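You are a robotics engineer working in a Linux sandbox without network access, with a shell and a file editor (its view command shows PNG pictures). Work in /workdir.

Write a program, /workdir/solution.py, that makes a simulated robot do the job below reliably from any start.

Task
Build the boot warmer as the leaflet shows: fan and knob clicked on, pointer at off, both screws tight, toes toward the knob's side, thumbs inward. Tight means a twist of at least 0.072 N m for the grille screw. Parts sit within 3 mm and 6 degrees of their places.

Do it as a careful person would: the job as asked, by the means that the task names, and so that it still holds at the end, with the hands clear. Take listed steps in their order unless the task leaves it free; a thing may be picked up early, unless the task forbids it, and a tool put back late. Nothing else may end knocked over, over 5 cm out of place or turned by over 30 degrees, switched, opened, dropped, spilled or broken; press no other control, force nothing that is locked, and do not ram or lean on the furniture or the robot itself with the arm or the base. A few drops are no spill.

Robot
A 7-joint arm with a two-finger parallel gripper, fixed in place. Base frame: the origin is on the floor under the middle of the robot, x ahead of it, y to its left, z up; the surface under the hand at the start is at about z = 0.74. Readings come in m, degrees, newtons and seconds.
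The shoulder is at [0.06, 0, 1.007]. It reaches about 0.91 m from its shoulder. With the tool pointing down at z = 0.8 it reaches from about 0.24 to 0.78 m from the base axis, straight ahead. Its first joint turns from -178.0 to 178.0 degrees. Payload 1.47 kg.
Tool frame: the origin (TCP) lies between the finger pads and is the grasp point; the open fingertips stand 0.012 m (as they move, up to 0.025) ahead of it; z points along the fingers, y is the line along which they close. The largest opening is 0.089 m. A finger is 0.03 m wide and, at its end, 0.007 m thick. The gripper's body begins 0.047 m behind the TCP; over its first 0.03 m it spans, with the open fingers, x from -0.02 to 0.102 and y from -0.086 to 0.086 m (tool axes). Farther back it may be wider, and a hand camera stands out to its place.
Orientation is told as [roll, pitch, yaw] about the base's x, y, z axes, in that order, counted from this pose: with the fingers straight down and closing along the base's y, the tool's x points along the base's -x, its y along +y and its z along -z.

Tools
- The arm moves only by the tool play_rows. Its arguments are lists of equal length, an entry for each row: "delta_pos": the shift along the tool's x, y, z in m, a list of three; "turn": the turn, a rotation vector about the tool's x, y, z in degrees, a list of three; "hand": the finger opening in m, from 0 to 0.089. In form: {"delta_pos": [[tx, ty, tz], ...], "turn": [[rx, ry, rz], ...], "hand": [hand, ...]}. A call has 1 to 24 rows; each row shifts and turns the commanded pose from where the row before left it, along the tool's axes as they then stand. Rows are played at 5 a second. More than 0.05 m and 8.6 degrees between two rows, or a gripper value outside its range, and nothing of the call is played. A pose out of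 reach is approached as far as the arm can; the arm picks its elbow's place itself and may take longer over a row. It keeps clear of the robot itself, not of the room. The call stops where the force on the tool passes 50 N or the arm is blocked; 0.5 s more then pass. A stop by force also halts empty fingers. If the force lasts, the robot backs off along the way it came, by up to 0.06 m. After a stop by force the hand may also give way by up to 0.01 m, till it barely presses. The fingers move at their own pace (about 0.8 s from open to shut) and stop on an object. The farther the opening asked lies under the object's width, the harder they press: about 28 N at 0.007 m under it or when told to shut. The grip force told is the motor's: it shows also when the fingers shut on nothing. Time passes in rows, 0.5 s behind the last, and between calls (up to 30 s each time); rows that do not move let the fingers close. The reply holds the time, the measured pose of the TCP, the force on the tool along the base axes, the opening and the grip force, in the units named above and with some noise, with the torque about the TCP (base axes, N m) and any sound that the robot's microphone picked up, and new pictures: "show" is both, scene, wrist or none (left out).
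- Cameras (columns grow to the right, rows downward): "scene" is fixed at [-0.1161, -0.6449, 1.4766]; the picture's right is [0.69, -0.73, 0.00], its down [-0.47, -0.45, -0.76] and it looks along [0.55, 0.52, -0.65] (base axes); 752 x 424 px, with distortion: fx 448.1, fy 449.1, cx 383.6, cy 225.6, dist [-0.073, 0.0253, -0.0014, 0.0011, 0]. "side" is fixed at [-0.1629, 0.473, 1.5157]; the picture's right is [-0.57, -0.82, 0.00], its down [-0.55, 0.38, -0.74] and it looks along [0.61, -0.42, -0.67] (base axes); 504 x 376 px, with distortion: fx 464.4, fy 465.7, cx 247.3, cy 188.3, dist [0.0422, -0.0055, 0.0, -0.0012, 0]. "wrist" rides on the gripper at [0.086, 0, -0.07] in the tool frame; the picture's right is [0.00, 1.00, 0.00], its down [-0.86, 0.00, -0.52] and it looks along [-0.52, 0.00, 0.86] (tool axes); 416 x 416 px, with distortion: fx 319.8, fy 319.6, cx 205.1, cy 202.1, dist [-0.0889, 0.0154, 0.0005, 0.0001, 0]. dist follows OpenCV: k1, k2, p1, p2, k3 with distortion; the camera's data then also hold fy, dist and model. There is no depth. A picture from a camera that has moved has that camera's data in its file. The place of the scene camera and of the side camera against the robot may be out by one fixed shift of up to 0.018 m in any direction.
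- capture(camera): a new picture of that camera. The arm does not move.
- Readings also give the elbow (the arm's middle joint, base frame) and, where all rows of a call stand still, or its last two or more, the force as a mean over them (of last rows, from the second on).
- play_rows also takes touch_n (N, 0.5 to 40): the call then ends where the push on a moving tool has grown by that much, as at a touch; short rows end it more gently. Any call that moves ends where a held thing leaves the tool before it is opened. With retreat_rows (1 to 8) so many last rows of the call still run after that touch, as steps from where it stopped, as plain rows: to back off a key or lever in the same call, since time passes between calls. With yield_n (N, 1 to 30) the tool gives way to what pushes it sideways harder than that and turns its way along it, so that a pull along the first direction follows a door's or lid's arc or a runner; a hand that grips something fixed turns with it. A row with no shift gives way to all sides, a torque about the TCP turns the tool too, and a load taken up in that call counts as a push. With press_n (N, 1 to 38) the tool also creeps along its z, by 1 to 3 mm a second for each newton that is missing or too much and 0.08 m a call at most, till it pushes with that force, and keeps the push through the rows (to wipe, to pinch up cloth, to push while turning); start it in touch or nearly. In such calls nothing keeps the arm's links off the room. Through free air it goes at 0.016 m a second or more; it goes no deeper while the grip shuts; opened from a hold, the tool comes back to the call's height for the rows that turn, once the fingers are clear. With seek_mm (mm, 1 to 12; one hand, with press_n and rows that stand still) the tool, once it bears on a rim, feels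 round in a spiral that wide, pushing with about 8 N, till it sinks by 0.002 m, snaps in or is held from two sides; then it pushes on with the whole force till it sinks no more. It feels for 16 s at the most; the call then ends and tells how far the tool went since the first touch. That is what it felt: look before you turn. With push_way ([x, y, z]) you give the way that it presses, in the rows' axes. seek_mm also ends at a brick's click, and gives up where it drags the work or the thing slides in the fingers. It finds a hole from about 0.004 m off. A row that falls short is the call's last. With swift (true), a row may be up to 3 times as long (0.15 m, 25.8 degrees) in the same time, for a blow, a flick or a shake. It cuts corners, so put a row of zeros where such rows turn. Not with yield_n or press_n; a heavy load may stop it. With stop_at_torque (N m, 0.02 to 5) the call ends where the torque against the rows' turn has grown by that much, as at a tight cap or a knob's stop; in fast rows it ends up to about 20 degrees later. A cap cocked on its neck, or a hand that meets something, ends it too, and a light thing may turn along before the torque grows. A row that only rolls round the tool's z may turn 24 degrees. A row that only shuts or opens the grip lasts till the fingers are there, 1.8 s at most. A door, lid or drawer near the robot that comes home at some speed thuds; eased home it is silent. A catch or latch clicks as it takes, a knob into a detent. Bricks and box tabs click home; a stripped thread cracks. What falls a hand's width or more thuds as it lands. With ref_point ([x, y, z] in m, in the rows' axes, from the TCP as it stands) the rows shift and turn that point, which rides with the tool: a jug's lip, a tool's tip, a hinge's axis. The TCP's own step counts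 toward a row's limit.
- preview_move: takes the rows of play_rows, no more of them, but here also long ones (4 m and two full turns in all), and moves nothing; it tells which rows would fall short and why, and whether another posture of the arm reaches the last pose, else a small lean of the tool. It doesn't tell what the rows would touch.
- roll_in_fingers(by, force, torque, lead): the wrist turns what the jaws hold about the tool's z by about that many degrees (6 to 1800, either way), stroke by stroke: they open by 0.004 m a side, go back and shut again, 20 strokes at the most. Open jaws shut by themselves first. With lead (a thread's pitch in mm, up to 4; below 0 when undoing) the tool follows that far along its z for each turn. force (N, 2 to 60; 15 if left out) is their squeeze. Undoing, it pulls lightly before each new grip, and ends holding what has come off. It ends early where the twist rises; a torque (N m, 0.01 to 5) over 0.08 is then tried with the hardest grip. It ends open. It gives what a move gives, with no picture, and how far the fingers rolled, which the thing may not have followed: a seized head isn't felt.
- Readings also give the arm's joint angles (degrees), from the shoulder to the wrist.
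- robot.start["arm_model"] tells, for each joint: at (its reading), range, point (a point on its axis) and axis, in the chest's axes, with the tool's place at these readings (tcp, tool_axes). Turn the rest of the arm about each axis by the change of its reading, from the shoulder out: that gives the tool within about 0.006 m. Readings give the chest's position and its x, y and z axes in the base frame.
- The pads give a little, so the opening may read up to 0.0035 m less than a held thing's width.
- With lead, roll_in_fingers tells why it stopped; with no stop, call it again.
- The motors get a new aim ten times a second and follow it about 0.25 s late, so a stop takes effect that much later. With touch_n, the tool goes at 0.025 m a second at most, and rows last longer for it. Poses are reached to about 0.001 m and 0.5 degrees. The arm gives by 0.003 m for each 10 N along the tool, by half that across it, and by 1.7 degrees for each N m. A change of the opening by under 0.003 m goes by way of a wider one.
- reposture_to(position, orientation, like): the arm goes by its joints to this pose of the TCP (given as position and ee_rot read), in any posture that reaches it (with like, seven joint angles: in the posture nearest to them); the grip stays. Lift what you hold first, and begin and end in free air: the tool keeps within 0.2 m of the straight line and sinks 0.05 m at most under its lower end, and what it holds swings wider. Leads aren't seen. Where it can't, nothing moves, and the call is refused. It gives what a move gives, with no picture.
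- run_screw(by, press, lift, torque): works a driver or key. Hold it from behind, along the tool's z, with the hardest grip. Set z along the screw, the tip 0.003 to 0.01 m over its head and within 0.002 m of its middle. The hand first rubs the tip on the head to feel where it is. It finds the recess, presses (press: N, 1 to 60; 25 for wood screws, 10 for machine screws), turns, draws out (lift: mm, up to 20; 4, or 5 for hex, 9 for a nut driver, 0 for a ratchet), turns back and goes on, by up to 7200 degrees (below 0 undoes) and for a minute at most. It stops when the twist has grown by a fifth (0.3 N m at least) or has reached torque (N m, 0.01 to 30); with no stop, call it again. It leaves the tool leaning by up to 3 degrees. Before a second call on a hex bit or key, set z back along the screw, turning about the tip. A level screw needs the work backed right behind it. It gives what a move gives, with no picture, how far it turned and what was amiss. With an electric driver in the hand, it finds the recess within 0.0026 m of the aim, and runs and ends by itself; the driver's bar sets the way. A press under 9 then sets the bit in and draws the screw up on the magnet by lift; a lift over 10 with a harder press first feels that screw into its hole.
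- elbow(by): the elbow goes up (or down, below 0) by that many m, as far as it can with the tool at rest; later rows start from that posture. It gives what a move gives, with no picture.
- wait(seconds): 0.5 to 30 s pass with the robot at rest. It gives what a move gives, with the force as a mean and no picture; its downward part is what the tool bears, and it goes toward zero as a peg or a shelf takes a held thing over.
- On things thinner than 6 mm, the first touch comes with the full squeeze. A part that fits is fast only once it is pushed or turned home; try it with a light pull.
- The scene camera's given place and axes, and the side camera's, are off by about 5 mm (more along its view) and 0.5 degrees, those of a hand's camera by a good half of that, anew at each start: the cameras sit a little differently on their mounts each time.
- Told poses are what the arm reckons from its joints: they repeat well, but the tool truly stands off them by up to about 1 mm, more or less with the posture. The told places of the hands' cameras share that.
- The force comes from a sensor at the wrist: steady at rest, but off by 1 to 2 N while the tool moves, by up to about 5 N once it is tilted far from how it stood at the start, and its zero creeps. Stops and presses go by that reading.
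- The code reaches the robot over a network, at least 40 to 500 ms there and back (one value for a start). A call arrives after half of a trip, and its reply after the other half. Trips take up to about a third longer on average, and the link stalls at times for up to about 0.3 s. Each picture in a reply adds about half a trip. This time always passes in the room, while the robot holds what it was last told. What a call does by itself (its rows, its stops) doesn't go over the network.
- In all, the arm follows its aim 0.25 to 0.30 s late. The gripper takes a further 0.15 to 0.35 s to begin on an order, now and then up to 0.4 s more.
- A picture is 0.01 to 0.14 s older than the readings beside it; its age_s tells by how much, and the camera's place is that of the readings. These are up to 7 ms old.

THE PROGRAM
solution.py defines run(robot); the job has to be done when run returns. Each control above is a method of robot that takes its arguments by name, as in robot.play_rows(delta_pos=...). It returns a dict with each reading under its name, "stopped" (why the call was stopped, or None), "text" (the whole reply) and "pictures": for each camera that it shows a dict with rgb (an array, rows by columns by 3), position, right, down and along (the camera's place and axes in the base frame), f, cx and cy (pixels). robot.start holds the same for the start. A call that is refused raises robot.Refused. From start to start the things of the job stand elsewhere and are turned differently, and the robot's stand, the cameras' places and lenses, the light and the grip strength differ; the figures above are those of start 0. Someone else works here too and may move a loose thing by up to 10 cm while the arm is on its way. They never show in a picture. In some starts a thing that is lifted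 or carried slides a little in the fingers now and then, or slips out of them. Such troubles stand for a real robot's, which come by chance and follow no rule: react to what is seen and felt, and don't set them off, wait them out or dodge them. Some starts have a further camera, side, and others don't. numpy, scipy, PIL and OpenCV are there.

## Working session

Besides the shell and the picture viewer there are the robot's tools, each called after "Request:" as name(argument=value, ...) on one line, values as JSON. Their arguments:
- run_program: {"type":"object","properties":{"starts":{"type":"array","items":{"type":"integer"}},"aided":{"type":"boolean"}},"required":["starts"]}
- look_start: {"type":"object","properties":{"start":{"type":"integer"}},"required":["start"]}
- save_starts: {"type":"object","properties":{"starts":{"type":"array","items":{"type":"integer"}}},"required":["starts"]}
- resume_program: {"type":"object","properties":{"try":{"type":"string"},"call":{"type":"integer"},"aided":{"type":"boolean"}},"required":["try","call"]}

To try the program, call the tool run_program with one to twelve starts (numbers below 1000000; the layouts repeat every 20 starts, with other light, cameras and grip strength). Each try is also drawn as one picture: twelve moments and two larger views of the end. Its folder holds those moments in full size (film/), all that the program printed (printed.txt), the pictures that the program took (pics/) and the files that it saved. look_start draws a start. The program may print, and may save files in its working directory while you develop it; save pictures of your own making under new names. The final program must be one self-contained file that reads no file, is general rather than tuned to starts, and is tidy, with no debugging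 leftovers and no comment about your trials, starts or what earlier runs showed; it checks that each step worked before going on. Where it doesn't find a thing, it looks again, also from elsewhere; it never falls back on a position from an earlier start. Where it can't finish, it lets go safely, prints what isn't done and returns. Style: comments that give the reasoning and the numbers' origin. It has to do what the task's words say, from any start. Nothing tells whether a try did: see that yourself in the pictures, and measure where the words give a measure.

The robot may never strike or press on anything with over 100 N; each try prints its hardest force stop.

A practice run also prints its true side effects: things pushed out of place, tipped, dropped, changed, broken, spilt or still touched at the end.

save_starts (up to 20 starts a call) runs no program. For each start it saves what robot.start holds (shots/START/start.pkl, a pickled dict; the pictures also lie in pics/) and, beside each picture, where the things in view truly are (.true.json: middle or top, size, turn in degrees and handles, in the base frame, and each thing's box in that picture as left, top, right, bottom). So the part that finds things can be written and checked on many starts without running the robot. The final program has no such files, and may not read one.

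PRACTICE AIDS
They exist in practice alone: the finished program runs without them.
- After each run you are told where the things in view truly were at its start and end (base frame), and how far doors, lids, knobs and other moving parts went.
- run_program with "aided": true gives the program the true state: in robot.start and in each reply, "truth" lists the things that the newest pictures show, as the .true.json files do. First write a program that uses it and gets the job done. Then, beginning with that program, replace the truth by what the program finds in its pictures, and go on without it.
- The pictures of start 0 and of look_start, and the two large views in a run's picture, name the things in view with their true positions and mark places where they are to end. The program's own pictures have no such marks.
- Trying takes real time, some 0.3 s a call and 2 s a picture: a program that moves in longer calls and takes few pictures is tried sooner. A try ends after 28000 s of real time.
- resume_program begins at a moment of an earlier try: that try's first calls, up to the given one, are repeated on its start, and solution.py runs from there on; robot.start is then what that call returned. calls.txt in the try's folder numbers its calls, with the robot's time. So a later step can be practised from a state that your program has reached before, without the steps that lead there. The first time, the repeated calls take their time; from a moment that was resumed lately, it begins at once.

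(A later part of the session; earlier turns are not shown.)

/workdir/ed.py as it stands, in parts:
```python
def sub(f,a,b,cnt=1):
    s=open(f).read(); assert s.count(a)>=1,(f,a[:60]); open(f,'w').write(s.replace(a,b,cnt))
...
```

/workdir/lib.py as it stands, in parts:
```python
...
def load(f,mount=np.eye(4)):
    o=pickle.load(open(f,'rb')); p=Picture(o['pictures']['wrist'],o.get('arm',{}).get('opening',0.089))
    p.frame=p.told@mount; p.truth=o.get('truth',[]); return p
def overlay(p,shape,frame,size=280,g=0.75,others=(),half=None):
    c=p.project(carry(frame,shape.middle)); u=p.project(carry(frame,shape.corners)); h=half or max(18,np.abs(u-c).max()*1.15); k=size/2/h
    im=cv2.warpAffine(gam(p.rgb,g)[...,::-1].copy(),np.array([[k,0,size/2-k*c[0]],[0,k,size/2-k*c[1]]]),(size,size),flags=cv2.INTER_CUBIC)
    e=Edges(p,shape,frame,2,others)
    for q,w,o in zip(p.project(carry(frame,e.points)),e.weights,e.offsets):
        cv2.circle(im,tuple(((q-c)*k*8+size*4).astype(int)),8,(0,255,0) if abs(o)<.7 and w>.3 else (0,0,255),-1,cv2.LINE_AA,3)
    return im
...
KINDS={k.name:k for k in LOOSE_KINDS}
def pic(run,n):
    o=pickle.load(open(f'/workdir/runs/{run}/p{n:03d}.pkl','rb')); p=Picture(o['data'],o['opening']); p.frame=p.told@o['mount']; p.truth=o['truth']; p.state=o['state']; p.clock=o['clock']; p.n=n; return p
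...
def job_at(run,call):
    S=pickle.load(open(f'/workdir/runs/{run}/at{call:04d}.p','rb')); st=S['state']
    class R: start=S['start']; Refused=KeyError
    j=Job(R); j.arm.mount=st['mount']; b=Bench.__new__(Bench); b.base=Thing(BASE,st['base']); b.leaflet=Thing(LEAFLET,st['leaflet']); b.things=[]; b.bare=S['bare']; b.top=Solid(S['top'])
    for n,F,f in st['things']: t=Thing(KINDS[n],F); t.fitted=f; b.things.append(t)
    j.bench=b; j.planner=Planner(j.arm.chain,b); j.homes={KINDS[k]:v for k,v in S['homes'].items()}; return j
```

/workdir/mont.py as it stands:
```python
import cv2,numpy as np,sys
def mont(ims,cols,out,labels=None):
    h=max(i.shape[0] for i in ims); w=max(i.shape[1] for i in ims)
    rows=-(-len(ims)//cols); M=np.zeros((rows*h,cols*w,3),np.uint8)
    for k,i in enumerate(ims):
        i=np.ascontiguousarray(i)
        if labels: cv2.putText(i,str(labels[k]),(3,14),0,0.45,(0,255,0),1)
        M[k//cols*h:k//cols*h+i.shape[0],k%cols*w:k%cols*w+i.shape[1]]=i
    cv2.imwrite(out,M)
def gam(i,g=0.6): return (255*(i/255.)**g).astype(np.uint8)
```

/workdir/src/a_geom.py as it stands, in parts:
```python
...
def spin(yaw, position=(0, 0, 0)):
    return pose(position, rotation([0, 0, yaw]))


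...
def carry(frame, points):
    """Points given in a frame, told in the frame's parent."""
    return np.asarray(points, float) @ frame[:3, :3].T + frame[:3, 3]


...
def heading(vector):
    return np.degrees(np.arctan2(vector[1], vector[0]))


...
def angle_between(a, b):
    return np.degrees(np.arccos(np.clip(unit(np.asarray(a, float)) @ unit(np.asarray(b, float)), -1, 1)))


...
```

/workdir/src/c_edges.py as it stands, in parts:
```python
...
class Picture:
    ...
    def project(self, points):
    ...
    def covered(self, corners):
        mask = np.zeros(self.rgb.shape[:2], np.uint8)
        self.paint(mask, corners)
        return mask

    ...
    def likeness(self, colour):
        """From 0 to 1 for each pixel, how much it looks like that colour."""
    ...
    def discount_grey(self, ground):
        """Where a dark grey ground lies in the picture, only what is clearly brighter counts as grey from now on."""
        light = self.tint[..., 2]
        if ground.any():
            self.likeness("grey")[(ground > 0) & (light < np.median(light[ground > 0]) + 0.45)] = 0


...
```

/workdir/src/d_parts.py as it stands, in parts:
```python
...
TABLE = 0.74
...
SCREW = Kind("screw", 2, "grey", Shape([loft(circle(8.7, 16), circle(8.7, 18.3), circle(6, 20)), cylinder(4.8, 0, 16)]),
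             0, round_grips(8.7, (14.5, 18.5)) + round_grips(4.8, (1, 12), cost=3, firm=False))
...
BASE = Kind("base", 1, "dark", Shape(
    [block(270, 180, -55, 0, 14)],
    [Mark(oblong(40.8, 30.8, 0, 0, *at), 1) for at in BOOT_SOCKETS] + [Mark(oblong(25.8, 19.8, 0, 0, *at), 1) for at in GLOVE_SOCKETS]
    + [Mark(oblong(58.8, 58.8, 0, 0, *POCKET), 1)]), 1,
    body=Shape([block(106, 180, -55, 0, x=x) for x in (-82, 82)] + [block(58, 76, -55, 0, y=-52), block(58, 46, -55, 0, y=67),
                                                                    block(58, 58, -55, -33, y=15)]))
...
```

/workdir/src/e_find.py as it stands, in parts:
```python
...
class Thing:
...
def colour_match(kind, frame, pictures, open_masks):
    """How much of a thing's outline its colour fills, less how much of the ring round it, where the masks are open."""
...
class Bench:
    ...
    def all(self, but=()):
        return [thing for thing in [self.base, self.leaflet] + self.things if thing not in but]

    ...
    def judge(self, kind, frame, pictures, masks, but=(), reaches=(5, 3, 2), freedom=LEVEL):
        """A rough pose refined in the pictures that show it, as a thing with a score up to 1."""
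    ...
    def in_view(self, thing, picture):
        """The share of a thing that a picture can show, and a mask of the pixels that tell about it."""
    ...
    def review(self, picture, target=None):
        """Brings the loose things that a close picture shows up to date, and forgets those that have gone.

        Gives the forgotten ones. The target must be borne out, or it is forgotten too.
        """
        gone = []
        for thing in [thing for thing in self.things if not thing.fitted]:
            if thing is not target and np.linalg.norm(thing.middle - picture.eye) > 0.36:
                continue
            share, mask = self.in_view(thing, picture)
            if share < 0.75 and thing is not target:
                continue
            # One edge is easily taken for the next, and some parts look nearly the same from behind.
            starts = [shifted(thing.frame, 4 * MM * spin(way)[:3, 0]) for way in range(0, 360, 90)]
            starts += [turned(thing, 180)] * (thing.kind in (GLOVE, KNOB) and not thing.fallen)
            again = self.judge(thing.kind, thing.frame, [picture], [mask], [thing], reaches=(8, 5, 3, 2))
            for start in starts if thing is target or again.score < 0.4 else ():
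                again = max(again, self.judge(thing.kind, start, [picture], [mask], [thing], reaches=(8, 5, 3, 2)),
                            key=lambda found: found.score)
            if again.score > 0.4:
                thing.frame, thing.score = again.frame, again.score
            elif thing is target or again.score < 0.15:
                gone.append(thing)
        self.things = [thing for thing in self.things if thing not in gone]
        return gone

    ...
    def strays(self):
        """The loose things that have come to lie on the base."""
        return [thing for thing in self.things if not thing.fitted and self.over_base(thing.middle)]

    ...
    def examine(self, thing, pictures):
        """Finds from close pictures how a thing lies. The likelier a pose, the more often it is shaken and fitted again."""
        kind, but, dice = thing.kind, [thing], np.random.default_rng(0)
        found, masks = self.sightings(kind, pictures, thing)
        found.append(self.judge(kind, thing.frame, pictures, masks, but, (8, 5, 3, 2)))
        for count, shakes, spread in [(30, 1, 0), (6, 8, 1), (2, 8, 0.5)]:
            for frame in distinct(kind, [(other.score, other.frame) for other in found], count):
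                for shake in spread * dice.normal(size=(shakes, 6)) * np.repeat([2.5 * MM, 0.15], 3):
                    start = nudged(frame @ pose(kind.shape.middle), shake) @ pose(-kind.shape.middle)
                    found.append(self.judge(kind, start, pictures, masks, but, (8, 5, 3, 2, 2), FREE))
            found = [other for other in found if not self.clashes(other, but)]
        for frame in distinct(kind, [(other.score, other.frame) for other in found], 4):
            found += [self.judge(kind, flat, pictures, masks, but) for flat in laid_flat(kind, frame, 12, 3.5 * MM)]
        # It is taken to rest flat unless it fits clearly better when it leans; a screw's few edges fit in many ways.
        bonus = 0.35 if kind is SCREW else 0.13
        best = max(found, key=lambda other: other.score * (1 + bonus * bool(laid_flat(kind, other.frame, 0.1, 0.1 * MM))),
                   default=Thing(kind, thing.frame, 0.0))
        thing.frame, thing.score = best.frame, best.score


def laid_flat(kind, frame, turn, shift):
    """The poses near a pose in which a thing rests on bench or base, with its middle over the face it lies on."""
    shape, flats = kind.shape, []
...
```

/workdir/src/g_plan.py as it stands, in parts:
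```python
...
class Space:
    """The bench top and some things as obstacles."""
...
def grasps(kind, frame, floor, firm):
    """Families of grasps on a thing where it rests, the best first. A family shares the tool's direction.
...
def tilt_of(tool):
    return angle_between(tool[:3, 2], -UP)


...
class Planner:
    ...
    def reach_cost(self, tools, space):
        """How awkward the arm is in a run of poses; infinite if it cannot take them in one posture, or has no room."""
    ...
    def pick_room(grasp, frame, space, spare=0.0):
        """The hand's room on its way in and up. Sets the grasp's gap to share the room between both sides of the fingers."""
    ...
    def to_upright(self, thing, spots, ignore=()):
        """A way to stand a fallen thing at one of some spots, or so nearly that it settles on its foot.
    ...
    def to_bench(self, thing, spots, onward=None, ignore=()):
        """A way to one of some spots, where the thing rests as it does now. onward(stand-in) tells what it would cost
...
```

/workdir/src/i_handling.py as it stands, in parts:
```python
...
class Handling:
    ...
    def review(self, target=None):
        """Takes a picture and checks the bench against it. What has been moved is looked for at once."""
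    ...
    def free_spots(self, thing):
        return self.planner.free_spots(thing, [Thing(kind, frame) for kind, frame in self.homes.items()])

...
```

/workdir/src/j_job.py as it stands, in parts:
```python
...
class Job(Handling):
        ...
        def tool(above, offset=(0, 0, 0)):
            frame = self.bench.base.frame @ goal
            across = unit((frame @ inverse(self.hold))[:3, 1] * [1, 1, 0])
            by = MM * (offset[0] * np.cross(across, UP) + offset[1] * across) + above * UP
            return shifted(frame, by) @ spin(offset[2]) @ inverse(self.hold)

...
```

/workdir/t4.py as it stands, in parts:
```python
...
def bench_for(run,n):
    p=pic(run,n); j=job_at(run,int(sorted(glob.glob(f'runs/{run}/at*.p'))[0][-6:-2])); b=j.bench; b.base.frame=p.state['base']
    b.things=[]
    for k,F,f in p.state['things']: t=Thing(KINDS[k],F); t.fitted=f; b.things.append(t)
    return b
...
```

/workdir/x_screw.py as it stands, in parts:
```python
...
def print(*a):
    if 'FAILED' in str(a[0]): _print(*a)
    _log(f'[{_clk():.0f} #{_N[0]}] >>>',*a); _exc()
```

```bash
cd /workdir; cat lib.py ed.py; for r in runs/037_*; do echo $r; grep -n "examine screw" $r/log.txt | head -12 | cut -c1-170; done
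```

```text
import sys,glob,pickle,json,time
for _f in sorted(glob.glob('/workdir/src/*.py')): exec(compile(open(_f).read(),_f,'exec'))
from mont import mont,gam
def cam_in_tool(st):
    m=st['arm_model']; A=np.array(st['chest axes']).T
    T=pose(A@m['tcp']+st['chest position'],Rotation.from_matrix(A@np.array(m['tool_axes']).T).as_matrix())
    return inverse(T)@Picture(st['pictures']['wrist']).told
CIT=cam_in_tool(pickle.load(open('/workdir/shots/0/start.pkl','rb')))
def load(f,mount=np.eye(4)):
    o=pickle.load(open(f,'rb')); p=Picture(o['pictures']['wrist'],o.get('arm',{}).get('opening',0.089))
    p.frame=p.told@mount; p.truth=o.get('truth',[]); return p
def overlay(p,shape,frame,size=280,g=0.75,others=(),half=None):
    c=p.project(carry(frame,shape.middle)); u=p.project(carry(frame,shape.corners)); h=half or max(18,np.abs(u-c).max()*1.15); k=size/2/h
    im=cv2.warpAffine(gam(p.rgb,g)[...,::-1].copy(),np.array([[k,0,size/2-k*c[0]],[0,k,size/2-k*c[1]]]),(size,size),flags=cv2.INTER_CUBIC)
    e=Edges(p,shape,frame,2,others)
    for q,w,o in zip(p.project(carry(frame,e.points)),e.weights,e.offsets):
        cv2.circle(im,tuple(((q-c)*k*8+size*4).astype(int)),8,(0,255,0) if abs(o)<.7 and w>.3 else (0,0,255),-1,cv2.LINE_AA,3)
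    return im
def draw(p,shapes,g=0.8):
    im=gam(p.rgb,g)[...,::-1].copy()
    for sh,F in shapes:
        if not p.shows(carry(F,sh.corners)).any(): continue
        e=Edges(p,sh,F,2,[s for s in shapes if s[1] is not F])
        for q,w,o in zip(p.project(carry(F,e.points)),e.weights,e.offsets): cv2.circle(im,tuple((q*8).astype(int)),4,(0,255,0) if abs(o)<1 and w>.3 else (0,0,255),-1,cv2.LINE_AA,3)
    return im
def xyy(F): return (np.round(F[:3,3]*1000,1).tolist(),round(float(heading(F[:,0])),1))
KINDS={k.name:k for k in LOOSE_KINDS}
def pic(run,n):
    o=pickle.load(open(f'/workdir/runs/{run}/p{n:03d}.pkl','rb')); p=Picture(o['data'],o['opening']); p.frame=p.told@o['mount']; p.truth=o['truth']; p.state=o['state']; p.clock=o['clock']; p.n=n; return p
def shapes_of(p,held=True):
    s=p.state
    if not s: return []
    L=[(BASE.shape,s['base'])]+[(KINDS[n].shape,F) for n,F,_ in s['things']]
    if s['held'] and held: L.append((KINDS[s['held']].shape,p.tool@s['hold']))
    return L
def sheet(run,ns,out='v/a.png',cols=4,dr=True,size=416):
    ims=[]
    for n in ns:
        p=pic(run,n); im=draw(p,shapes_of(p)) if dr else gam(p.rgb,0.8)[...,::-1].copy(); ims.append(cv2.resize(im,(size,size),interpolation=cv2.INTER_AREA))
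    mont(ims,cols,out,list(ns))
def job_at(run,call):
    S=pickle.load(open(f'/workdir/runs/{run}/at{call:04d}.p','rb')); st=S['state']
    class R: start=S['start']; Refused=KeyError
    j=Job(R); j.arm.mount=st['mount']; b=Bench.__new__(Bench); b.base=Thing(BASE,st['base']); b.leaflet=Thing(LEAFLET,st['leaflet']); b.things=[]; b.bare=S['bare']; b.top=Solid(S['top'])
    for n,F,f in st['things']: t=Thing(KINDS[n],F); t.fitted=f; b.things.append(t)
    j.bench=b; j.planner=Planner(j.arm.chain,b); j.homes={KINDS[k]:v for k,v in S['homes'].items()}; return j
def sub(f,a,b,cnt=1):
    s=open(f).read(); assert s.count(a)>=1,(f,a[:60]); open(f,'w').write(s.replace(a,b,cnt))
def between(f,a,b,new):
    s=open(f).read(); i=s.index(a); j=s.index(b,i) if b else len(s); open(f,'w').write(s[:i]+new+s[j:])
A='src/f_arm.py'; H='src/i_handling.py'; J='src/j_job.py'; G='src/g_plan.py'; F='src/e_find.py'; P='src/d_parts.py'; C='src/c_edges.py'; S='src/h_steps.py'
runs/037_start25
108:   examine screw p24-26 0.39 [468, -155, 799] lean 83 down [0.16, -0.98, -0.12] TRUE ([1, 0, -1], 81) cpu 7
134:   examine screw p27-29 0.67 [484, -158, 805] lean 180 down [0.0, -0.0, 1.0] TRUE ([0, 1, 0], 180) cpu 8
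171:   examine screw p34-36 0.70 [484, -158, 805] lean 180 down [0.0, -0.0, 1.0] TRUE ([0, 1, 0], 180) cpu 7
210:   examine screw p41-43 0.67 [484, -157, 805] lean 180 down [0.0, -0.0, 1.0] TRUE ([0, 0, 0], 180) cpu 6
252:   examine screw p49-51 0.68 [483, -158, 805] lean 180 down [0.0, -0.0, 1.0] TRUE ([1, 1, 0], 180) cpu 8
297:   examine screw p56-58 0.44 [341, -391, 744] lean 83 down [-0.45, -0.88, -0.12] TRUE ([1, 0, -1], 81) cpu 6
323:   examine screw p59-61 0.41 [340, -390, 744] lean 83 down [-0.98, 0.16, -0.12] TRUE ([1, 1, -1], 81) cpu 5
349:   examine screw p62-64 0.47 [337, -384, 744] lean 83 down [-0.16, -0.98, -0.12] TRUE ([1, 0, -1], 81) cpu 7
375:   examine screw p65-67 0.46 [333, -378, 744] lean 83 down [-0.45, 0.88, -0.12] TRUE ([1, 0, -1], 81) cpu 6
401:   examine screw p68-70 0.48 [323, -373, 744] lean 83 down [-0.45, 0.88, -0.12] TRUE ([1, 0, -1], 81) cpu 5
427:   examine screw p71-73 0.47 [313, -372, 744] lean 83 down [0.98, 0.16, -0.12] TRUE ([1, 0, -1], 81) cpu 6
443:   examine screw p74-76 0.47 [313, -372, 744] lean 83 down [0.16, -0.98, -0.12] TRUE ([1, 0, -1], 81) cpu 7
runs/037_start26
107:   examine screw p24-26 0.00 [267, 38, 748] lean 49 down [0.72, -0.24, -0.66] TRUE None cpu 0
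120:   examine screw p27-29 0.00 [265, 93, 747] lean 107 down [0.57, -0.77, 0.29] TRUE None cpu 1
134:   examine screw p30-32 0.46 [507, -193, 799] lean 83 down [-0.98, 0.16, -0.12] TRUE ([-1, 0, -1], 81) cpu 7
160:   examine screw p33-35 0.46 [511, -186, 799] lean 83 down [0.88, 0.45, -0.12] TRUE ([0, 0, -1], 81) cpu 9
186:   examine screw p36-38 0.00 [516, -184, 799] lean 83 down [0.88, 0.45, -0.12] TRUE ([0, 43, -38], 81) cpu 1
262:   examine screw p56-58 0.00 [765, 95, 750] lean 22 down [0.34, -0.15, -0.93] TRUE None cpu 0
416:   examine screw p100-102 0.04 [757, 98, 758] lean 22 down [0.34, -0.15, -0.93] TRUE None cpu 1
478:   examine screw p117-119 0.15 [422, -210, 776] lean 174 down [-0.04, -0.09, 1.0] TRUE None cpu 2
581:   examine screw p139-141 0.52 [473, -306, 744] lean 83 down [0.45, 0.88, -0.12] TRUE ([0, 0, -1], 81) cpu 7
607:   examine screw p142-144 0.67 [460, -311, 750] lean 180 down [0.0, -0.0, 1.0] TRUE ([-1, 0, 0], 180) cpu 6
657:   examine screw p149-151 0.44 [347, -382, 744] lean 83 down [-0.98, 0.16, -0.12] TRUE ([-1, 0, -1], 81) cpu 7
683:   examine screw p152-154 0.43 [347, -384, 744] lean 83 down [0.45, -0.88, -0.12] TRUE ([-1, 0, -1], 81) cpu 7
runs/037_start29
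108:   examine screw p24-26 0.47 [492, -113, 799] lean 83 down [-0.45, 0.88, -0.12] TRUE None cpu 5
134:   examine screw p27-29 0.46 [492, -124, 799] lean 83 down [-0.88, 0.45, -0.12] TRUE None cpu 6
160:   examine screw p30-32 0.69 [507, -119, 805] lean 180 down [0.0, 0.0, 1.0] TRUE None cpu 6
197:   examine screw p37-39 0.00 [266, 100, 747] lean 107 down [0.57, -0.77, 0.29] TRUE None cpu 1
211:   examine screw p40-42 0.00 [269, 130, 749] lean 128 down [-0.78, -0.12, 0.62] TRUE None cpu 1
225:   examine screw p43-45 0.72 [507, -119, 805] lean 180 down [0.0, -0.0, 1.0] TRUE None cpu 8
267:   examine screw p51-53 0.00 [269, 142, 749] lean 128 down [-0.78, -0.12, 0.62] TRUE None cpu 2
281:   examine screw p54-56 0.70 [507, -119, 805] lean 180 down [0.0, -0.0, 1.0] TRUE None cpu 8
322:   examine screw p62-64 0.00 [268, 45, 749] lean 128 down [-0.78, -0.12, 0.62] TRUE None cpu 1
335:   examine screw p65-67 0.71 [507, -119, 805] lean 180 down [0.0, -0.0, 1.0] TRUE None cpu 8
378:   examine screw p72-74 0.45 [341, -391, 744] lean 83 down [-0.98, 0.16, -0.12] TRUE None cpu 6
404:   examine screw p75-77 0.46 [341, -393, 744] lean 83 down [-0.45, 0.88, -0.12] TRUE None cpu 5
runs/037_start30
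108:   examine screw p24-26 0.02 [146, 298, 744] lean 83 down [-0.98, -0.16, -0.12] TRUE None cpu 1
153:   examine screw  0.00 [576, 740, 747] lean 107 down [0.57, -0.77, 0.29] TRUE None cpu 0
257:   examine screw p66-68 0.00 [476, 642, 758] lean 22 down [0.34, -0.15, -0.93] TRUE None cpu 0
304:   examine screw  0.00 [580, 744, 744] lean 83 down [-0.98, 0.16, -0.12] TRUE None cpu 0
411:   examine screw p108-110 0.00 [485, 651, 760] lean 83 down [-0.98, 0.16, -0.12] TRUE None cpu 0
469:   examine screw p117-119 0.00 [238, 208, 748] lean 49 down [0.72, -0.24, -0.66] TRUE None cpu 1
483:   examine screw p120-122 0.00 [183, 261, 747] lean 107 down [0.57, -0.77, 0.29] TRUE None cpu 1
497:   examine screw p123-125 0.02 [208, 238, 747] lean 146 down [-0.24, 0.5, 0.83] TRUE None cpu 1
511:   examine screw p126-128 0.12 [304, 371, 796] lean 78 down [0.11, -0.97, -0.21] TRUE None cpu 2
556:   examine screw  0.00 [579, 743, 744] lean 83 down [-0.98, 0.16, -0.12] TRUE None cpu 0
660:   examine screw p168-170 0.00 [477, 644, 760] lean 83 down [-0.98, 0.16, -0.12] TRUE None cpu 0
707:   examine screw  0.00 [573, 737, 750] lean 151 down [-0.31, 0.37, 0.87] TRUE None cpu 0
```

```bash
cd /workdir; cat > t12.py <<'E'
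from t4 import *
def case(run,n):
    e=pickle.load(open(f'runs/{run}/ex{n:03d}.p','rb')); p=pic(run,n)
    j=job_at(run,int(sorted(glob.glob(f'runs/{run}/at*.p'))[0][-6:-2])); b=j.bench; b.base.frame=p.state['base']; b.things=[]
    for k,F,f in p.state['things']:
        if k=='screw' and np.linalg.norm(F[:3,3]-e['after'][:3,3])<0.03: continue
        t=Thing(KINDS[k],F); t.fitted=f; b.things.append(t)
    t=Thing(SCREW,e['after']); b.things.append(t); return j,t
CASES=[('037_start25',26),('037_start25',58),('037_start25',61),('037_start25',64),('037_start26',32),('037_start26',35),('037_start26',141),('037_start29',26),('037_start29',29),('037_start29',74)]
if __name__=='__main__':
  for run,n in CASES:
    j,t=case(run,n); P=j.planner; t0=time.time()
    h=carry(t.frame,SCREW.shape.corners)[:,2]; fam=grasps(SCREW,t.frame,None,False); spots=j.free_spots(t)
    space=Space(j.bench.all(but=[t]))
    print(run,n,np.round(t.middle*1e3),'min',round((h.min()-TABLE)*1e3,2),'ptp',round(np.ptp(h)*1e3,2),'fams',len(fam),'spots',[np.round(s[:2]*1e3).tolist() for s in spots])
    print('   ',[(round(f[0].width*1e3),round(tilt_of(f[0].tool(t.frame))),round(max(P.pick_room(g,t.frame,space) for g in f)*1e3,1), round(P.reach_cost([f[0].tool(t.frame)],space),1)) for f in fam[:30]])
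    w=P.to_upright(t,spots[:2]); w2=P.to_bench(t,spots)
    print('    upright',w.cost,'bench',w2.cost,round(time.time()-t0))
E
python3 t12.py 2>&1 | cut -c1-700
```

```text
037_start25 26 [ 468. -155.  799.] min 55.0 ptp 8.81 fams 0 spots [[340.0, -390.0], [360.0, 470.0], [540.0, 340.0]]
    []
    upright inf bench inf 6
037_start25 58 [ 341. -391.  744.] min 0.0 ptp 8.81 fams 16 spots [[340.0, -390.0], [360.0, 470.0], [540.0, 340.0]]
    [(9, 3, np.float64(3.2), np.float64(0.0)), (9, 3, np.float64(3.2), np.float64(0.3)), (9, 15, np.float64(2.4), np.float64(0.0)), (9, 15, np.float64(2.4), np.float64(0.6)), (9, 15, np.float64(2.4), np.float64(0.2)), (9, 15, np.float64(2.4), np.float64(0.2)), (9, 25, np.float64(2.4), np.float64(0.0)), (9, 25, np.float64(2.4), np.float64(0.7)), (9, 25, np.float64(2.4), np.float64(0.1)), (9, 25, np.float64(2.4), np.float64(0.0)), (5, 3, np.float64(2.4), np.float64(0.0)), (5, 3, np.float64(2.4), np.float64(0.2)), (9, 35, np.float64(2.3), np.float64(0.0)), (9, 35, np.float64(2.3), np.float64(0.8)), (9, 35, np.float64(2.3), np.float64(0.7)), (9, 35, np.float64(2.3), np.float64(0.3))]
    upright inf bench 2.6957680478663426 4
037_start25 61 [ 340. -390.  744.] min 0.0 ptp 8.81 fams 0 spots [[340.0, -390.0], [360.0, 470.0], [540.0, 340.0]]
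    []
    upright inf bench inf 5
037_start25 64 [ 337. -384.  744.] min -0.0 ptp 8.81 fams 0 spots [[340.0, -390.0], [360.0, 470.0], [540.0, 340.0]]
    []
    upright inf bench inf 5
037_start26 32 [ 507. -193.  799.] min 55.0 ptp 8.81 fams 0 spots [[370.0, 360.0], [440.0, 390.0], [500.0, 160.0]]
    []
    upright inf bench inf 6
037_start26 35 [ 511. -186.  799.] min 55.0 ptp 8.81 fams 16 spots [[370.0, 360.0], [440.0, 390.0], [500.0, 160.0]]
    [(9, 3, np.float64(3.2), np.float64(0.0)), (9, 3, np.float64(3.2), np.float64(1.9)), (9, 15, np.float64(3.9), np.float64(0.3)), (9, 15, np.float64(3.9), np.float64(1.2)), (9, 15, np.float64(3.9), np.float64(0.0)), (9, 15, np.float64(3.9), np.float64(1.9)), (9, 25, np.float64(3.9), np.float64(0.9)), (9, 25, np.float64(3.9), np.float64(1.4)), (9, 25, np.float64(3.9), np.float64(0.0)), (9, 25, np.float64(3.9), np.float64(1.9)), (5, 3, np.float64(2.4), np.float64(0.0)), (5, 3, np.float64(2.4), np.float64(1.9)), (9, 35, np.float64(3.8), np.float64(2.0)), (9, 35, np.float64(3.8), np.float64(2.0)), (9, 35, np.float64(3.8), np.float64(0.0)), (9, 35, np.float64(3.8), np.float64(1.9))]
    upright inf bench 2.6080649818355885 3
037_start26 141 [ 473. -306.  744.] min 0.0 ptp 8.81 fams 16 spots [[350.0, -380.0], [370.0, 360.0], [440.0, 390.0]]
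    [(9, 3, np.float64(-5.6), np.float64(0.0)), (9, 3, np.float64(-5.3), np.float64(0.3)), (9, 15, np.float64(-6.6), np.float64(0.0)), (9, 15, np.float64(-6.2), np.float64(0.0)), (9, 15, np.float64(-7.4), np.float64(0.0)), (9, 15, np.float64(-7.4), np.float64(0.6)), (9, 25, np.float64(-5.9), np.float64(0.0)), (9, 25, np.float64(-6.2), np.float64(0.0)), (9, 25, np.float64(-16.6), np.float64(0.0)), (9, 25, np.float64(-8.7), np.float64(0.7)), (5, 3, np.float64(-9.2), np.float64(0.0)), (5, 3, np.float64(-9.2), np.float64(0.4)), (9, 35, np.float64(-6.3), np.float64(0.4)), (9, 35, np.float64(-6.1), np.float64(0.3)), (9, 35, np.float64(-23.9), np.float64(0.0)), (9, 35, np.float64(-11.3), np.float64
    upright inf bench inf 26
037_start29 26 [ 492. -113.  799.] min 55.0 ptp 8.81 fams 16 spots [[340.0, -390.0], [520.0, 370.0], [590.0, 370.0]]
    [(9, 3, np.float64(3.2), np.float64(0.0)), (9, 3, np.float64(3.2), np.float64(0.9)), (9, 15, np.float64(2.4), np.float64(0.0)), (9, 15, np.float64(2.4), np.float64(1.8)), (9, 15, np.float64(2.4), np.float64(0.2)), (9, 15, np.float64(2.4), np.float64(0.8)), (9, 25, np.float64(2.4), np.float64(0.0)), (9, 25, np.float64(2.4), np.float64(1.8)), (9, 25, np.float64(2.4), np.float64(0.7)), (9, 25, np.float64(2.4), np.float64(0.8)), (5, 3, np.float64(2.4), np.float64(0.0)), (5, 3, np.float64(2.4), np.float64(0.9)), (9, 35, np.float64(2.3), np.float64(0.0)), (9, 35, np.float64(2.3), np.float64(1.8)), (9, 35, np.float64(2.3), np.float64(1.6)), (9, 35, np.float64(2.3), np.float64(1.6))]
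    upright inf bench 2.695768047866351 3
037_start29 29 [ 492. -124.  799.] min 55.0 ptp 8.81 fams 16 spots [[340.0, -390.0], [520.0, 370.0], [590.0, 370.0]]
    [(9, 3, np.float64(3.2), np.float64(0.0)), (9, 3, np.float64(3.2), np.float64(0.9)), (9, 15, np.float64(2.4), np.float64(0.0)), (9, 15, np.float64(2.4), np.float64(1.8)), (9, 15, np.float64(2.4), np.float64(0.4)), (9, 15, np.float64(2.4), np.float64(0.9)), (9, 25, np.float64(2.4), np.float64(0.0)), (9, 25, np.float64(2.4), np.float64(1.8)), (9, 25, np.float64(2.4), np.float64(0.8)), (9, 25, np.float64(2.4), np.float64(0.8)), (5, 3, np.float64(2.4), np.float64(0.0)), (5, 3, np.float64(2.4), np.float64(0.9)), (9, 35, np.float64(2.3), np.float64(0.0)), (9, 35, np.float64(2.3), np.float64(1.8)), (9, 35, np.float64(2.3), np.float64(1.7)), (9, 35, np.float64(2.3), np.float64(1.5))]
    upright inf bench 2.695768047866351 4
037_start29 74 [ 341. -391.  744.] min 0.0 ptp 8.81 fams 0 spots [[340.0, -390.0], [520.0, 370.0], [360.0, -610.0]]
    []
    upright inf bench inf 6
```

```bash
cd /workdir; python3 - <<'E'
from ed import *
sub(F,"""        thing.frame, thing.score = best.frame, best.score

""","""        thing.frame, thing.score = best.frame, best.score
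        if kind.turns == 0:  # a round thing is rolled so that one of its grips is level
            thing.frame = thing.frame @ spin(heading(thing.frame[2, :2]) * thing.fallen)

""")
E
grep -n "def heading" -A4 src/a_geom.py; grep -n "def circle" -A6 src/a_geom.py; grep -n "def spin" -A4 src/a_geom.py
cat > t13.py <<'E'
from t12 import *
for run,n in CASES[:4]:
    j,t=case(run,n); P=j.planner; t0=time.time()
    t.frame=t.frame@spin(heading(t.frame[2,:2])); 
    h=carry(t.frame,SCREW.shape.corners)[:,2]; fam=grasps(SCREW,t.frame,None,False); spots=j.free_spots(t)
    space=Space(j.bench.all(but=[t]))
    print(run,n,np.round(t.middle*1e3),'min',round((h.min()-TABLE)*1e3,2),'ptp',round(np.ptp(h)*1e3,2),'fams',len(fam),np.round(t.frame[2,:3],2))
    print('   ',[(round(f[0].width*1e3),round(angle_between(f[0].tool(t.frame)[:3,2],-t.frame[:3,2])),round(float(max(P.pick_room(g,t.frame,space) for g in f))*1e3,1), round(float(P.reach_cost([f[0].tool(t.frame)],space)),1)) for f in fam[:30]])
    w=P.to_upright(t,spots[:2]); w2=P.to_bench(t,spots)
    print('    upright',w.cost,'bench',w2.cost,round(time.time()-t0))
E
python3 t13.py | cut -c1-600
```

```text
51:def heading(vector):
52-    return np.degrees(np.arctan2(vector[1], vector[0]))
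53-
54-
55-def wrap(angle, period=360.0):
137:def circle(diameter, z, x=0.0, y=0.0, steps=20):
138-    angles = np.linspace(0, 2 * np.pi, steps, endpoint=False)
139-    return np.stack([x + diameter / 2 * np.cos(angles), y + diameter / 2 * np.sin(angles),
140-                     np.full(steps, z)], 1) * MM
141-
142-
143-def loft(*outlines):
34:def spin(yaw, position=(0, 0, 0)):
35-    return pose(position, rotation([0, 0, yaw]))
36-
37-
38-def inverse(frame):
037_start25 26 [ 468. -155.  799.] min 54.95 ptp 8.91 fams 38 [ 0.99 -0.    0.12]
    [(9, 83, 4.1, 0.0), (9, 83, 4.1, 1.9), (9, 68, 2.8, 0.0), (9, 68, 2.8, 1.8), (9, 98, 2.8, 0.4), (9, 98, 2.8, 2.2), (9, 58, 2.7, 0.0), (9, 58, 2.7, 1.9), (9, 108, 2.7, 1.0), (9, 108, 2.7, 1.6), (5, 83, 2.2, 0.0), (5, 83, 2.2, 1.9), (9, 48, 2.4, 0.0), (9, 48, 2.4, 1.9), (9, 118, 2.4, 0.2), (9, 118, 2.4, 3.0), (9, 38, -8.0, 0.0), (9, 38, 2.3, 1.9), (9, 128, 2.3, 0.0), (9, 128, 2.3, 1.7), (9, 28, -16.4, 0.0), (9, 28, 2.3, 2.0), (9, 138, 2.3, 0.0), (9, 138, 2.3, 1.6), (9, 20, -29.3, inf), (9, 20, 2.4, inf), (9, 146, 2.4, 0.0), (9, 146, -2.6, inf), (5, 68, 2.0, 0.0), (5, 68, 2.0, 1.8)]
    upright inf bench 1.9913266454530671 5
037_start25 58 [ 341. -391.  744.] min -0.05 ptp 8.91 fams 38 [ 0.99 -0.    0.12]
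    [(9, 83, 4.1, 0.0), (9, 83, 4.1, 0.2), (9, 68, 2.8, 0.0), (9, 68, 2.8, 0.5), (9, 98, 2.8, 0.0), (9, 98, 2.8, 0.0), (9, 58, 2.7, 0.0), (9, 58, 2.7, 0.6), (9, 108, 2.7, 0.0), (9, 108, 2.7, 0.0), (5, 83, 2.2, 0.0), (5, 83, 2.2, 0.2), (9, 48, 2.4, 0.0), (9, 48, 2.4, 0.7), (9, 118, 2.4, 0.5), (9, 118, 2.4, 0.2), (9, 38, -8.0, 0.0), (9, 38, 2.3, 0.7), (9, 128, 2.3, 0.9), (9, 128, -8.0, 0.4), (9, 28, -30.5, 0.0), (9, 28, 2.3, 0.7), (9, 138, 2.3, 1.2), (9, 138, -30.5, 0.5), (9, 20, -47.8, 0.0), (9, 20, 2.4, 0.7), (9, 146, 2.4, 1.4), (9, 146, -47.8, 0.5), (5, 68, 2.0, 0.0), (5, 68, 2.0, 0.5)]
    upright 11.610019181585425 bench 1.991326649275482 2
037_start25 61 [ 340. -390.  744.] min -0.05 ptp 8.91 fams 38 [0.99 0.   0.12]
    [(9, 83, 4.1, 0.0), (9, 83, 4.1, 0.1), (9, 68, 2.8, 0.0), (9, 68, 2.8, 0.4), (9, 98, 2.8, 0.0), (9, 98, 2.8, 0.0), (9, 58, 2.7, 0.0), (9, 58, 2.7, 0.5), (9, 108, 2.7, 0.1), (9, 108, 2.7, 0.0), (5, 83, 2.2, 0.0), (5, 83, 2.2, 0.0), (9, 48, 2.4, 0.0), (9, 48, 2.4, 0.6), (9, 118, 2.4, 0.4), (9, 118, 2.4, 0.0), (9, 38, -8.9, 0.0), (9, 38, 2.3, 0.7), (9, 128, 2.3, 0.8), (9, 128, -8.0, 0.2), (9, 28, -30.5, 0.0), (9, 28, 2.3, 0.7), (9, 138, 2.3, 1.0), (9, 138, -30.5, 0.3), (9, 20, -47.8, 0.0), (9, 20, -5.3, 0.7), (9, 146, 2.4, 1.2), (9, 146, -47.8, 0.3), (5, 68, 2.0, 0.0), (5, 68, 2.0, 0.4)]
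    upright 11.428639778054743 bench 1.9913266454529879 2
037_start25 64 [ 337. -384.  744.] min -0.05 ptp 8.91 fams 38 [0.99 0.   0.12]
    [(9, 83, 4.1, 0.0), (9, 83, 4.1, 0.0), (9, 68, 2.8, 0.0), (9, 68, 2.8, 0.3), (9, 98, 2.8, 0.0), (9, 98, 2.8, 0.0), (9, 58, 2.7, 0.0), (9, 58, 2.7, 0.4), (9, 108, 2.7, 0.2), (9, 108, 2.7, 0.0), (5, 83, 2.2, 0.0), (5, 83, 2.2, 0.0), (9, 48, -8.1, 0.0), (9, 48, 2.4, 0.6), (9, 118, 2.4, 0.4), (9, 118, 2.4, 0.0), (9, 38, -11.9, 0.0), (9, 38, 2.3, 0.7), (9, 128, 2.3, 0.6), (9, 128, -8.0, 0.0), (9, 28, -30.5, 0.0), (9, 28, -1.9, 0.7), (9, 138, 2.3, 0.8), (9, 138, -30.5, 0.1), (9, 20, -47.8, 0.0), (9, 20, -6.4, 0.7), (9, 146, 2.4, 0.9), (9, 146, -47.8, 0.1), (5, 68, 2.0, 0.0), (5, 68, 2.0, 0.3)]
    upright 13.695456406804755 bench 1.9913266454529879 5
```

```bash
cd /workdir; sed -n 1,150p src/c_edges.py; grep -n "review" runs/037_start25/log.txt | sed -n 1,14p | cut -c1-200; grep -n "picture" runs/037_start25/log.txt | sed -n 27,56p | tr '\n' ' '
```

```text
# ---------------------------------------------------------------- pictures and edge fitting

# The wood's usual tint (see Picture.tint), and the parts' hues against it as measured in the hand camera.
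WOOD = np.array([0.22, 0.36, 4.7])
TINTS = {"grey": (-0.19, -0.28), "blue": (-0.6, -0.85), "purple": (0.25, -1.05), "orange": (0.43, 0.5),
         "yellow": (-0.04, 0.8), "green": (-0.85, 0.19)}


def ramp(value, none, full):
    return np.clip((value - none) / (full - none), 0, 1)


class Picture:
    """A picture with its camera. frame is the camera's pose: x right, y down, z along the view."""

    def __init__(self, data, opening=None):
        self.data, self.rgb = data, np.asarray(data["rgb"])[..., :3]
        self.size = np.array(self.rgb.shape[1::-1])
        self.focal = np.array([data["f"], data.get("fy", data["f"])], float)
        self.centre = np.array([data["cx"], data["cy"]], float)
        self.dist = np.array(data.get("dist", [0] * 5), float)
        axes = Rotation.from_matrix(np.array([data["right"], data["down"], data["along"]]).T).as_matrix()
        self.told = pose(data["position"], axes)
        self.frame = self.told
        self.opening = opening  # given for a picture in which the fingers are in the way
        self.tool = None if opening is None else self.told @ inverse(CAMERA)
        self.cache = {}

    @property
    def eye(self):
        return self.frame[:3, 3]

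    def project(self, points):
        seen = (np.asarray(points, float) - self.eye) @ self.frame[:3, :3]
        depth = np.maximum(seen[..., 2], 1e-3)
        x, y = np.clip(seen[..., 0] / depth, -3, 3), np.clip(seen[..., 1] / depth, -3, 3)
        k1, k2, p1, p2, k3 = self.dist
        r2 = np.minimum(x * x + y * y, 1.5)  # the lens polynomial means nothing far outside the picture
        gain = 1 + r2 * (k1 + r2 * (k2 + r2 * k3))
        return np.stack([x * gain + 2 * p1 * x * y + p2 * (r2 + 2 * x * x),
                         y * gain + p1 * (r2 + 2 * y * y) + 2 * p2 * x * y], -1) * self.focal + self.centre

    def rays(self, pixels):
        flat = (np.asarray(pixels, float).reshape(-1, 1, 2) - self.centre) / self.focal
        flat = (cv2.undistortPoints(flat, np.eye(3), self.dist) if len(flat) else flat).reshape(-1, 2)
        return unit(np.c_[flat, np.ones(len(flat))] @ self.frame[:3, :3].T)

    def on_level(self, pixels, z):
        rays = self.rays(pixels)
        return self.eye + rays * ((z - self.eye[2]) / np.minimum(rays[:, 2:], -1e-3))

    def paint(self, mask, points):
        """Fills the outline of a convex body, given by points on it, into a mask."""
        points = points[(points - self.eye) @ self.frame[:3, 2] > 0.01]
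        if len(points) > 2:
            cv2.fillConvexPoly(mask, cv2.convexHull((self.project(points) * 8).round().astype(np.int32)), 1, shift=3)

    def covered(self, corners):
        mask = np.zeros(self.rgb.shape[:2], np.uint8)
        self.paint(mask, corners)
        return mask

    def overlap(self, shape, frame, other, where):
        """Whether the spheres round two shapes overlap as seen from here."""
        one, two = carry(frame, shape.middle) - self.eye, carry(where, other.middle) - self.eye
        spans = np.arcsin(np.minimum([shape.radius / np.linalg.norm(one), other.radius / np.linalg.norm(two)], 1))
        return spans[1] > 1.5 or angle_between(one, two) < np.degrees(spans.sum())

    def screened(self, points, shapes, swell):
        """Which points are hidden behind some (shape, pose), grown by swell."""
        hidden = np.zeros(len(points), bool)
        for shape, frame in shapes:
            back = inverse(frame)
            for solid in shape.solids:
                hidden |= solid.hides(carry(back, self.eye), carry(back, points), swell)
        return hidden

    def shows(self, points):
        """Which points lie in the picture, clear of the fingers."""
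        return ((points - self.eye) @ self.frame[:3, 2] > 0.02) & (self.sample(self.clear, self.project(points)) > 0)

    @property
    def clear(self):
        """1 where the picture is not taken up by the robot's own fingers."""
        if "clear" not in self.cache:
            mask = np.zeros(self.rgb.shape[:2], np.uint8)
            if self.tool is not None:
                for solid in finger_solids(self.opening):
                    self.paint(mask, carry(self.tool, solid.corners))
            self.cache["clear"] = 1 - cv2.dilate(mask, np.ones((7, 7), np.uint8))
        return self.cache["clear"]

    def sample(self, image, pixels):
        """Values of an image between its pixels; 0 outside it."""
        flat = np.asarray(pixels, np.float32).reshape(-1, 2)
        padded = np.zeros((-(-max(len(flat), 1) // 1024) * 1024, 2), np.float32)
        padded[:len(flat)] = flat
        values = cv2.remap(image, padded.reshape(-1, 1024, 2), None, cv2.INTER_LINEAR)
        return values.reshape((-1,) + image.shape[2:])[:len(flat)].reshape(pixels.shape[:-1] + image.shape[2:])

    @property
    def opponent(self):
        """Brightness and two colour differences. Brightness counts half, since shadows change it most."""
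        if "opponent" not in self.cache:
            mix = np.array([[0.17, 0.17, 0.16], [0.8, -1.0, 0.0], [0.0, 0.72, -1.0]], np.float32)
            self.cache["opponent"] = cv2.GaussianBlur(self.rgb.astype(np.float32) @ mix.T, (0, 0), 0.7)
        return self.cache["opponent"]

    @property
    def tint(self):
        """log(R/G), log(G/B) and log brightness, each less the wood's, which takes out colour cast and exposure."""
        if "tint" not in self.cache:
            logs = np.log(cv2.GaussianBlur(self.rgb.astype(np.float32), (0, 0), 0.7) + 6)
            tint = np.dstack([logs[..., 0] - logs[..., 1], logs[..., 1] - logs[..., 2], logs.mean(2)])
            woody = np.all(np.abs(tint - WOOD) < [0.15, 0.2, 0.9], 2)
            self.cache["tint"] = tint - (np.median(tint[woody], 0) if woody.mean() > 0.04 else WOOD).astype(np.float32)
        return self.cache["tint"]

    def likeness(self, colour):
        """From 0 to 1 for each pixel, how much it looks like that colour."""
        if colour not in self.cache:
            hue, light = self.tint[..., :2], self.tint[..., 2]
            if colour in ("wood", "pale"):
                value = ramp(np.linalg.norm(hue - np.float32([0.02, 0.04]), axis=2), 0.28, 0.18)
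                if colour == "pale":
                    around = cv2.medianBlur(np.uint8(np.clip(128 + 80 * np.where(value > 0.5, light, 0), 0, 255)), 121)
                    value = value * ramp(light - (around.astype(np.float32) - 128) / 80, 0.08, 0.25)
            else:
                aim = np.float32(TINTS["grey" if colour == "dark" else colour])
                along = hue @ aim / (aim @ aim)
                aside = np.linalg.norm(hue - along[..., None] * aim, axis=2)
                if colour in ("grey", "dark"):
                    value = ramp(along, 0.35, 0.7) * ramp(along, 2.0, 1.6) * ramp(aside, 0.22, 0.12)
                    value = value * (ramp(light, -1.1, -0.7) if colour == "grey" else ramp(light, -0.2, -0.5))
                else:
                    start = 0.45 if colour == "blue" else 0.25  # grey lies a third of the way from wood to blue
                    value = ramp(along, start, start + 0.25) * ramp(aside / np.maximum(along, 0.3) / np.linalg.norm(aim), 0.45, 0.25)
            self.cache[colour] = value.astype(np.float32)
        return self.cache[colour]

    def discount_grey(self, ground):
        """Where a dark grey ground lies in the picture, only what is clearly brighter counts as grey from now on."""
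        light = self.tint[..., 2]
        if ground.any():
            self.likeness("grey")[(ground > 0) & (light < np.median(light[ground > 0]) + 0.45)] = 0


class Mark:
63:   review ['grille 0.71 1.0mm 0d', 'screw 0.67 1.4mm 0d'] GONE [] cpu 0.1
66:   review ['screw 0.69 0.3mm 0d'] GONE [] cpu 0.1
92:   review [] GONE [] cpu 0.0
93:   review ['screwdriver 0.70 0.7mm 0d', 'scent pod 0.79 0.7mm 0d'] GONE [] cpu 0.1
94:   review ['screwdriver 0.69 0.5mm 0d', 'filter pad 0.96 1.7mm 0d'] GONE [] cpu 0.1
143:   review [] GONE ['screw'] cpu 0.1
155:   review ['boot nozzle 0.84 0.4mm 0d', 'filter pad 0.89 1.0mm 0d', 'grille 0.88 0.1mm 0d'] GONE [] cpu 0.1
156:   review ['screwdriver 0.68 0.8mm 0d'] GONE [] cpu 0.0
157:   review ['screwdriver 0.65 0.6mm 0d', 'filter pad 0.90 0.5mm 0d', 'scent pod 0.75 0.3mm 0d', 'grille 0.92 0.3mm 0d'] GONE [] cpu 0.1
182:   review [] GONE ['screw'] cpu 0.1
194:   review ['boot nozzle 0.81 0.3mm 0d', 'filter pad 0.87 0.7mm 0d', 'grille 0.88 0.5mm 0d'] GONE [] cpu 0.1
195:   review ['screwdriver 0.69 0.2mm 0d'] GONE [] cpu 0.1
196:   review ['screwdriver 0.66 0.3mm 0d', 'filter pad 0.88 0.7mm 0d', 'scent pod 0.75 0.0mm 0d', 'grille 0.92 0.6mm 0d'] GONE [] cpu 0.1
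221:   review ['screwdriver 0.68 1.6mm 0d', 'screw 0.40 0.9mm 0d'] GONE [] cpu 0.1
125:      picture 27 129:      picture 28 133:      picture 29 142:      picture 30 148:      picture 31 151:      picture 32 154:      picture 33 162:      picture 34 166:      picture 35 170:      picture 36 181:      picture 37 187:      picture 38 190:      picture 39 193:      picture 40 201:      picture 41 205:      picture 42 209:      picture 43 220:      picture 44 223:      picture 45 229:      picture 46 232:      picture 47 235:      picture 48 243:      picture 49 247:      picture 50 251:      picture 51 262:      picture 52 265:      picture 53 270:      picture 54 277:      picture 55 288:      picture 56 
```

```bash
cd /workdir; python3 - <<'E'
from ed import *
sub(F,"""        gone = []
        for thing in [thing for thing in self.things if not thing.fitted]:""","""        gone = []
        if self.strays():
            picture.discount_grey(picture.covered(carry(self.base.frame, BASE.shape.corners)))
        for thing in [thing for thing in self.things if not thing.fitted]:""")
E
cat > t14.py <<'E'
from t4 import *
ims=[]
for run,ns in [('037_start25',(30,37,44,45,52,53)),('037_start29',(33,46,47,57,58))]:
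  for n in ns:
    p=pic(run,n); b=bench_for(run,n); s=[t for t in b.strays()]
    if not s: print(run,n,'no stray'); continue
    s=s[0]; F=s.frame; share,mask=b.in_view(s,p); g=b.review(p,s)
    a=b.judge(SCREW,F,[p],[mask],[s],reaches=(8,5,3,2))
    print(run,n,round(share,2),[x.kind.name for x in g],round(a.score,2),round(colour_match(SCREW,a.frame,[p],[mask]),2),np.round((a.frame-F)[:3,3]*1e3,1),round(np.linalg.norm(p.eye-s.middle),3))
    ims.append(overlay(p,SCREW.shape,a.frame,200))
mont(ims,6,'v/a.png',list(range(len(ims))))
E
python3 t14.py
```

```text
037_start25 30 1.0 ['screw'] 0.0 -0.21 [ 0.2 -0.7  0. ] 0.2
037_start25 37 1.0 ['screw'] 0.0 -0.18 [ 0.1 -1.   0. ] 0.2
037_start25 44 1.0 [] 0.57 0.39 [-0.1 -0.9  0. ] 0.199
037_start25 45 1.0 [] 0.58 0.36 [-0.3 -0.3  0. ] 0.2
037_start25 52 1.0 [] 0.72 0.66 [0.1 0.4 0. ] 0.199
037_start25 53 1.0 [] 0.71 0.65 [0.2 0.2 0. ] 0.2
037_start29 33 1.0 ['screw'] 0.0 -0.16 [ 0.6 -0.9  0. ] 0.209
037_start29 46 1.0 [] 0.56 0.35 [ 0.3 -0.8  0. ] 0.209
037_start29 47 1.0 [] 0.49 0.26 [ 0.5 -0.9  0. ] 0.209
037_start29 57 1.0 [] 0.66 0.49 [ 0.  -0.7  0. ] 0.209
037_start29 58 1.0 [] 0.68 0.55 [-0.  -0.7  0. ] 0.209
```

```bash
cd /workdir; cat >> t14.py <<'E'
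ims=[]
for run,n in [('037_start25',30),('037_start25',37),('037_start25',44),('037_start29',33),('037_start29',46)]:
    p=pic(run,n); b=bench_for(run,n); s=b.strays()[0]; p.discount_grey(p.covered(carry(b.base.frame, BASE.shape.corners)))
    c=p.project(s.middle).astype(int); sl=np.s_[max(c[1]-40,0):c[1]+40,max(c[0]-40,0):c[0]+40]
    ims+=[cv2.resize(p.rgb[sl][...,::-1].copy(),(200,200)),cv2.resize(cv2.cvtColor(np.uint8(255*p.likeness('grey')[sl]),cv2.COLOR_GRAY2BGR),(200,200))]
mont(ims,6,'v/a.png',list(range(len(ims))))
E
python3 t14.py >/dev/null
```

```text
(no output)
```

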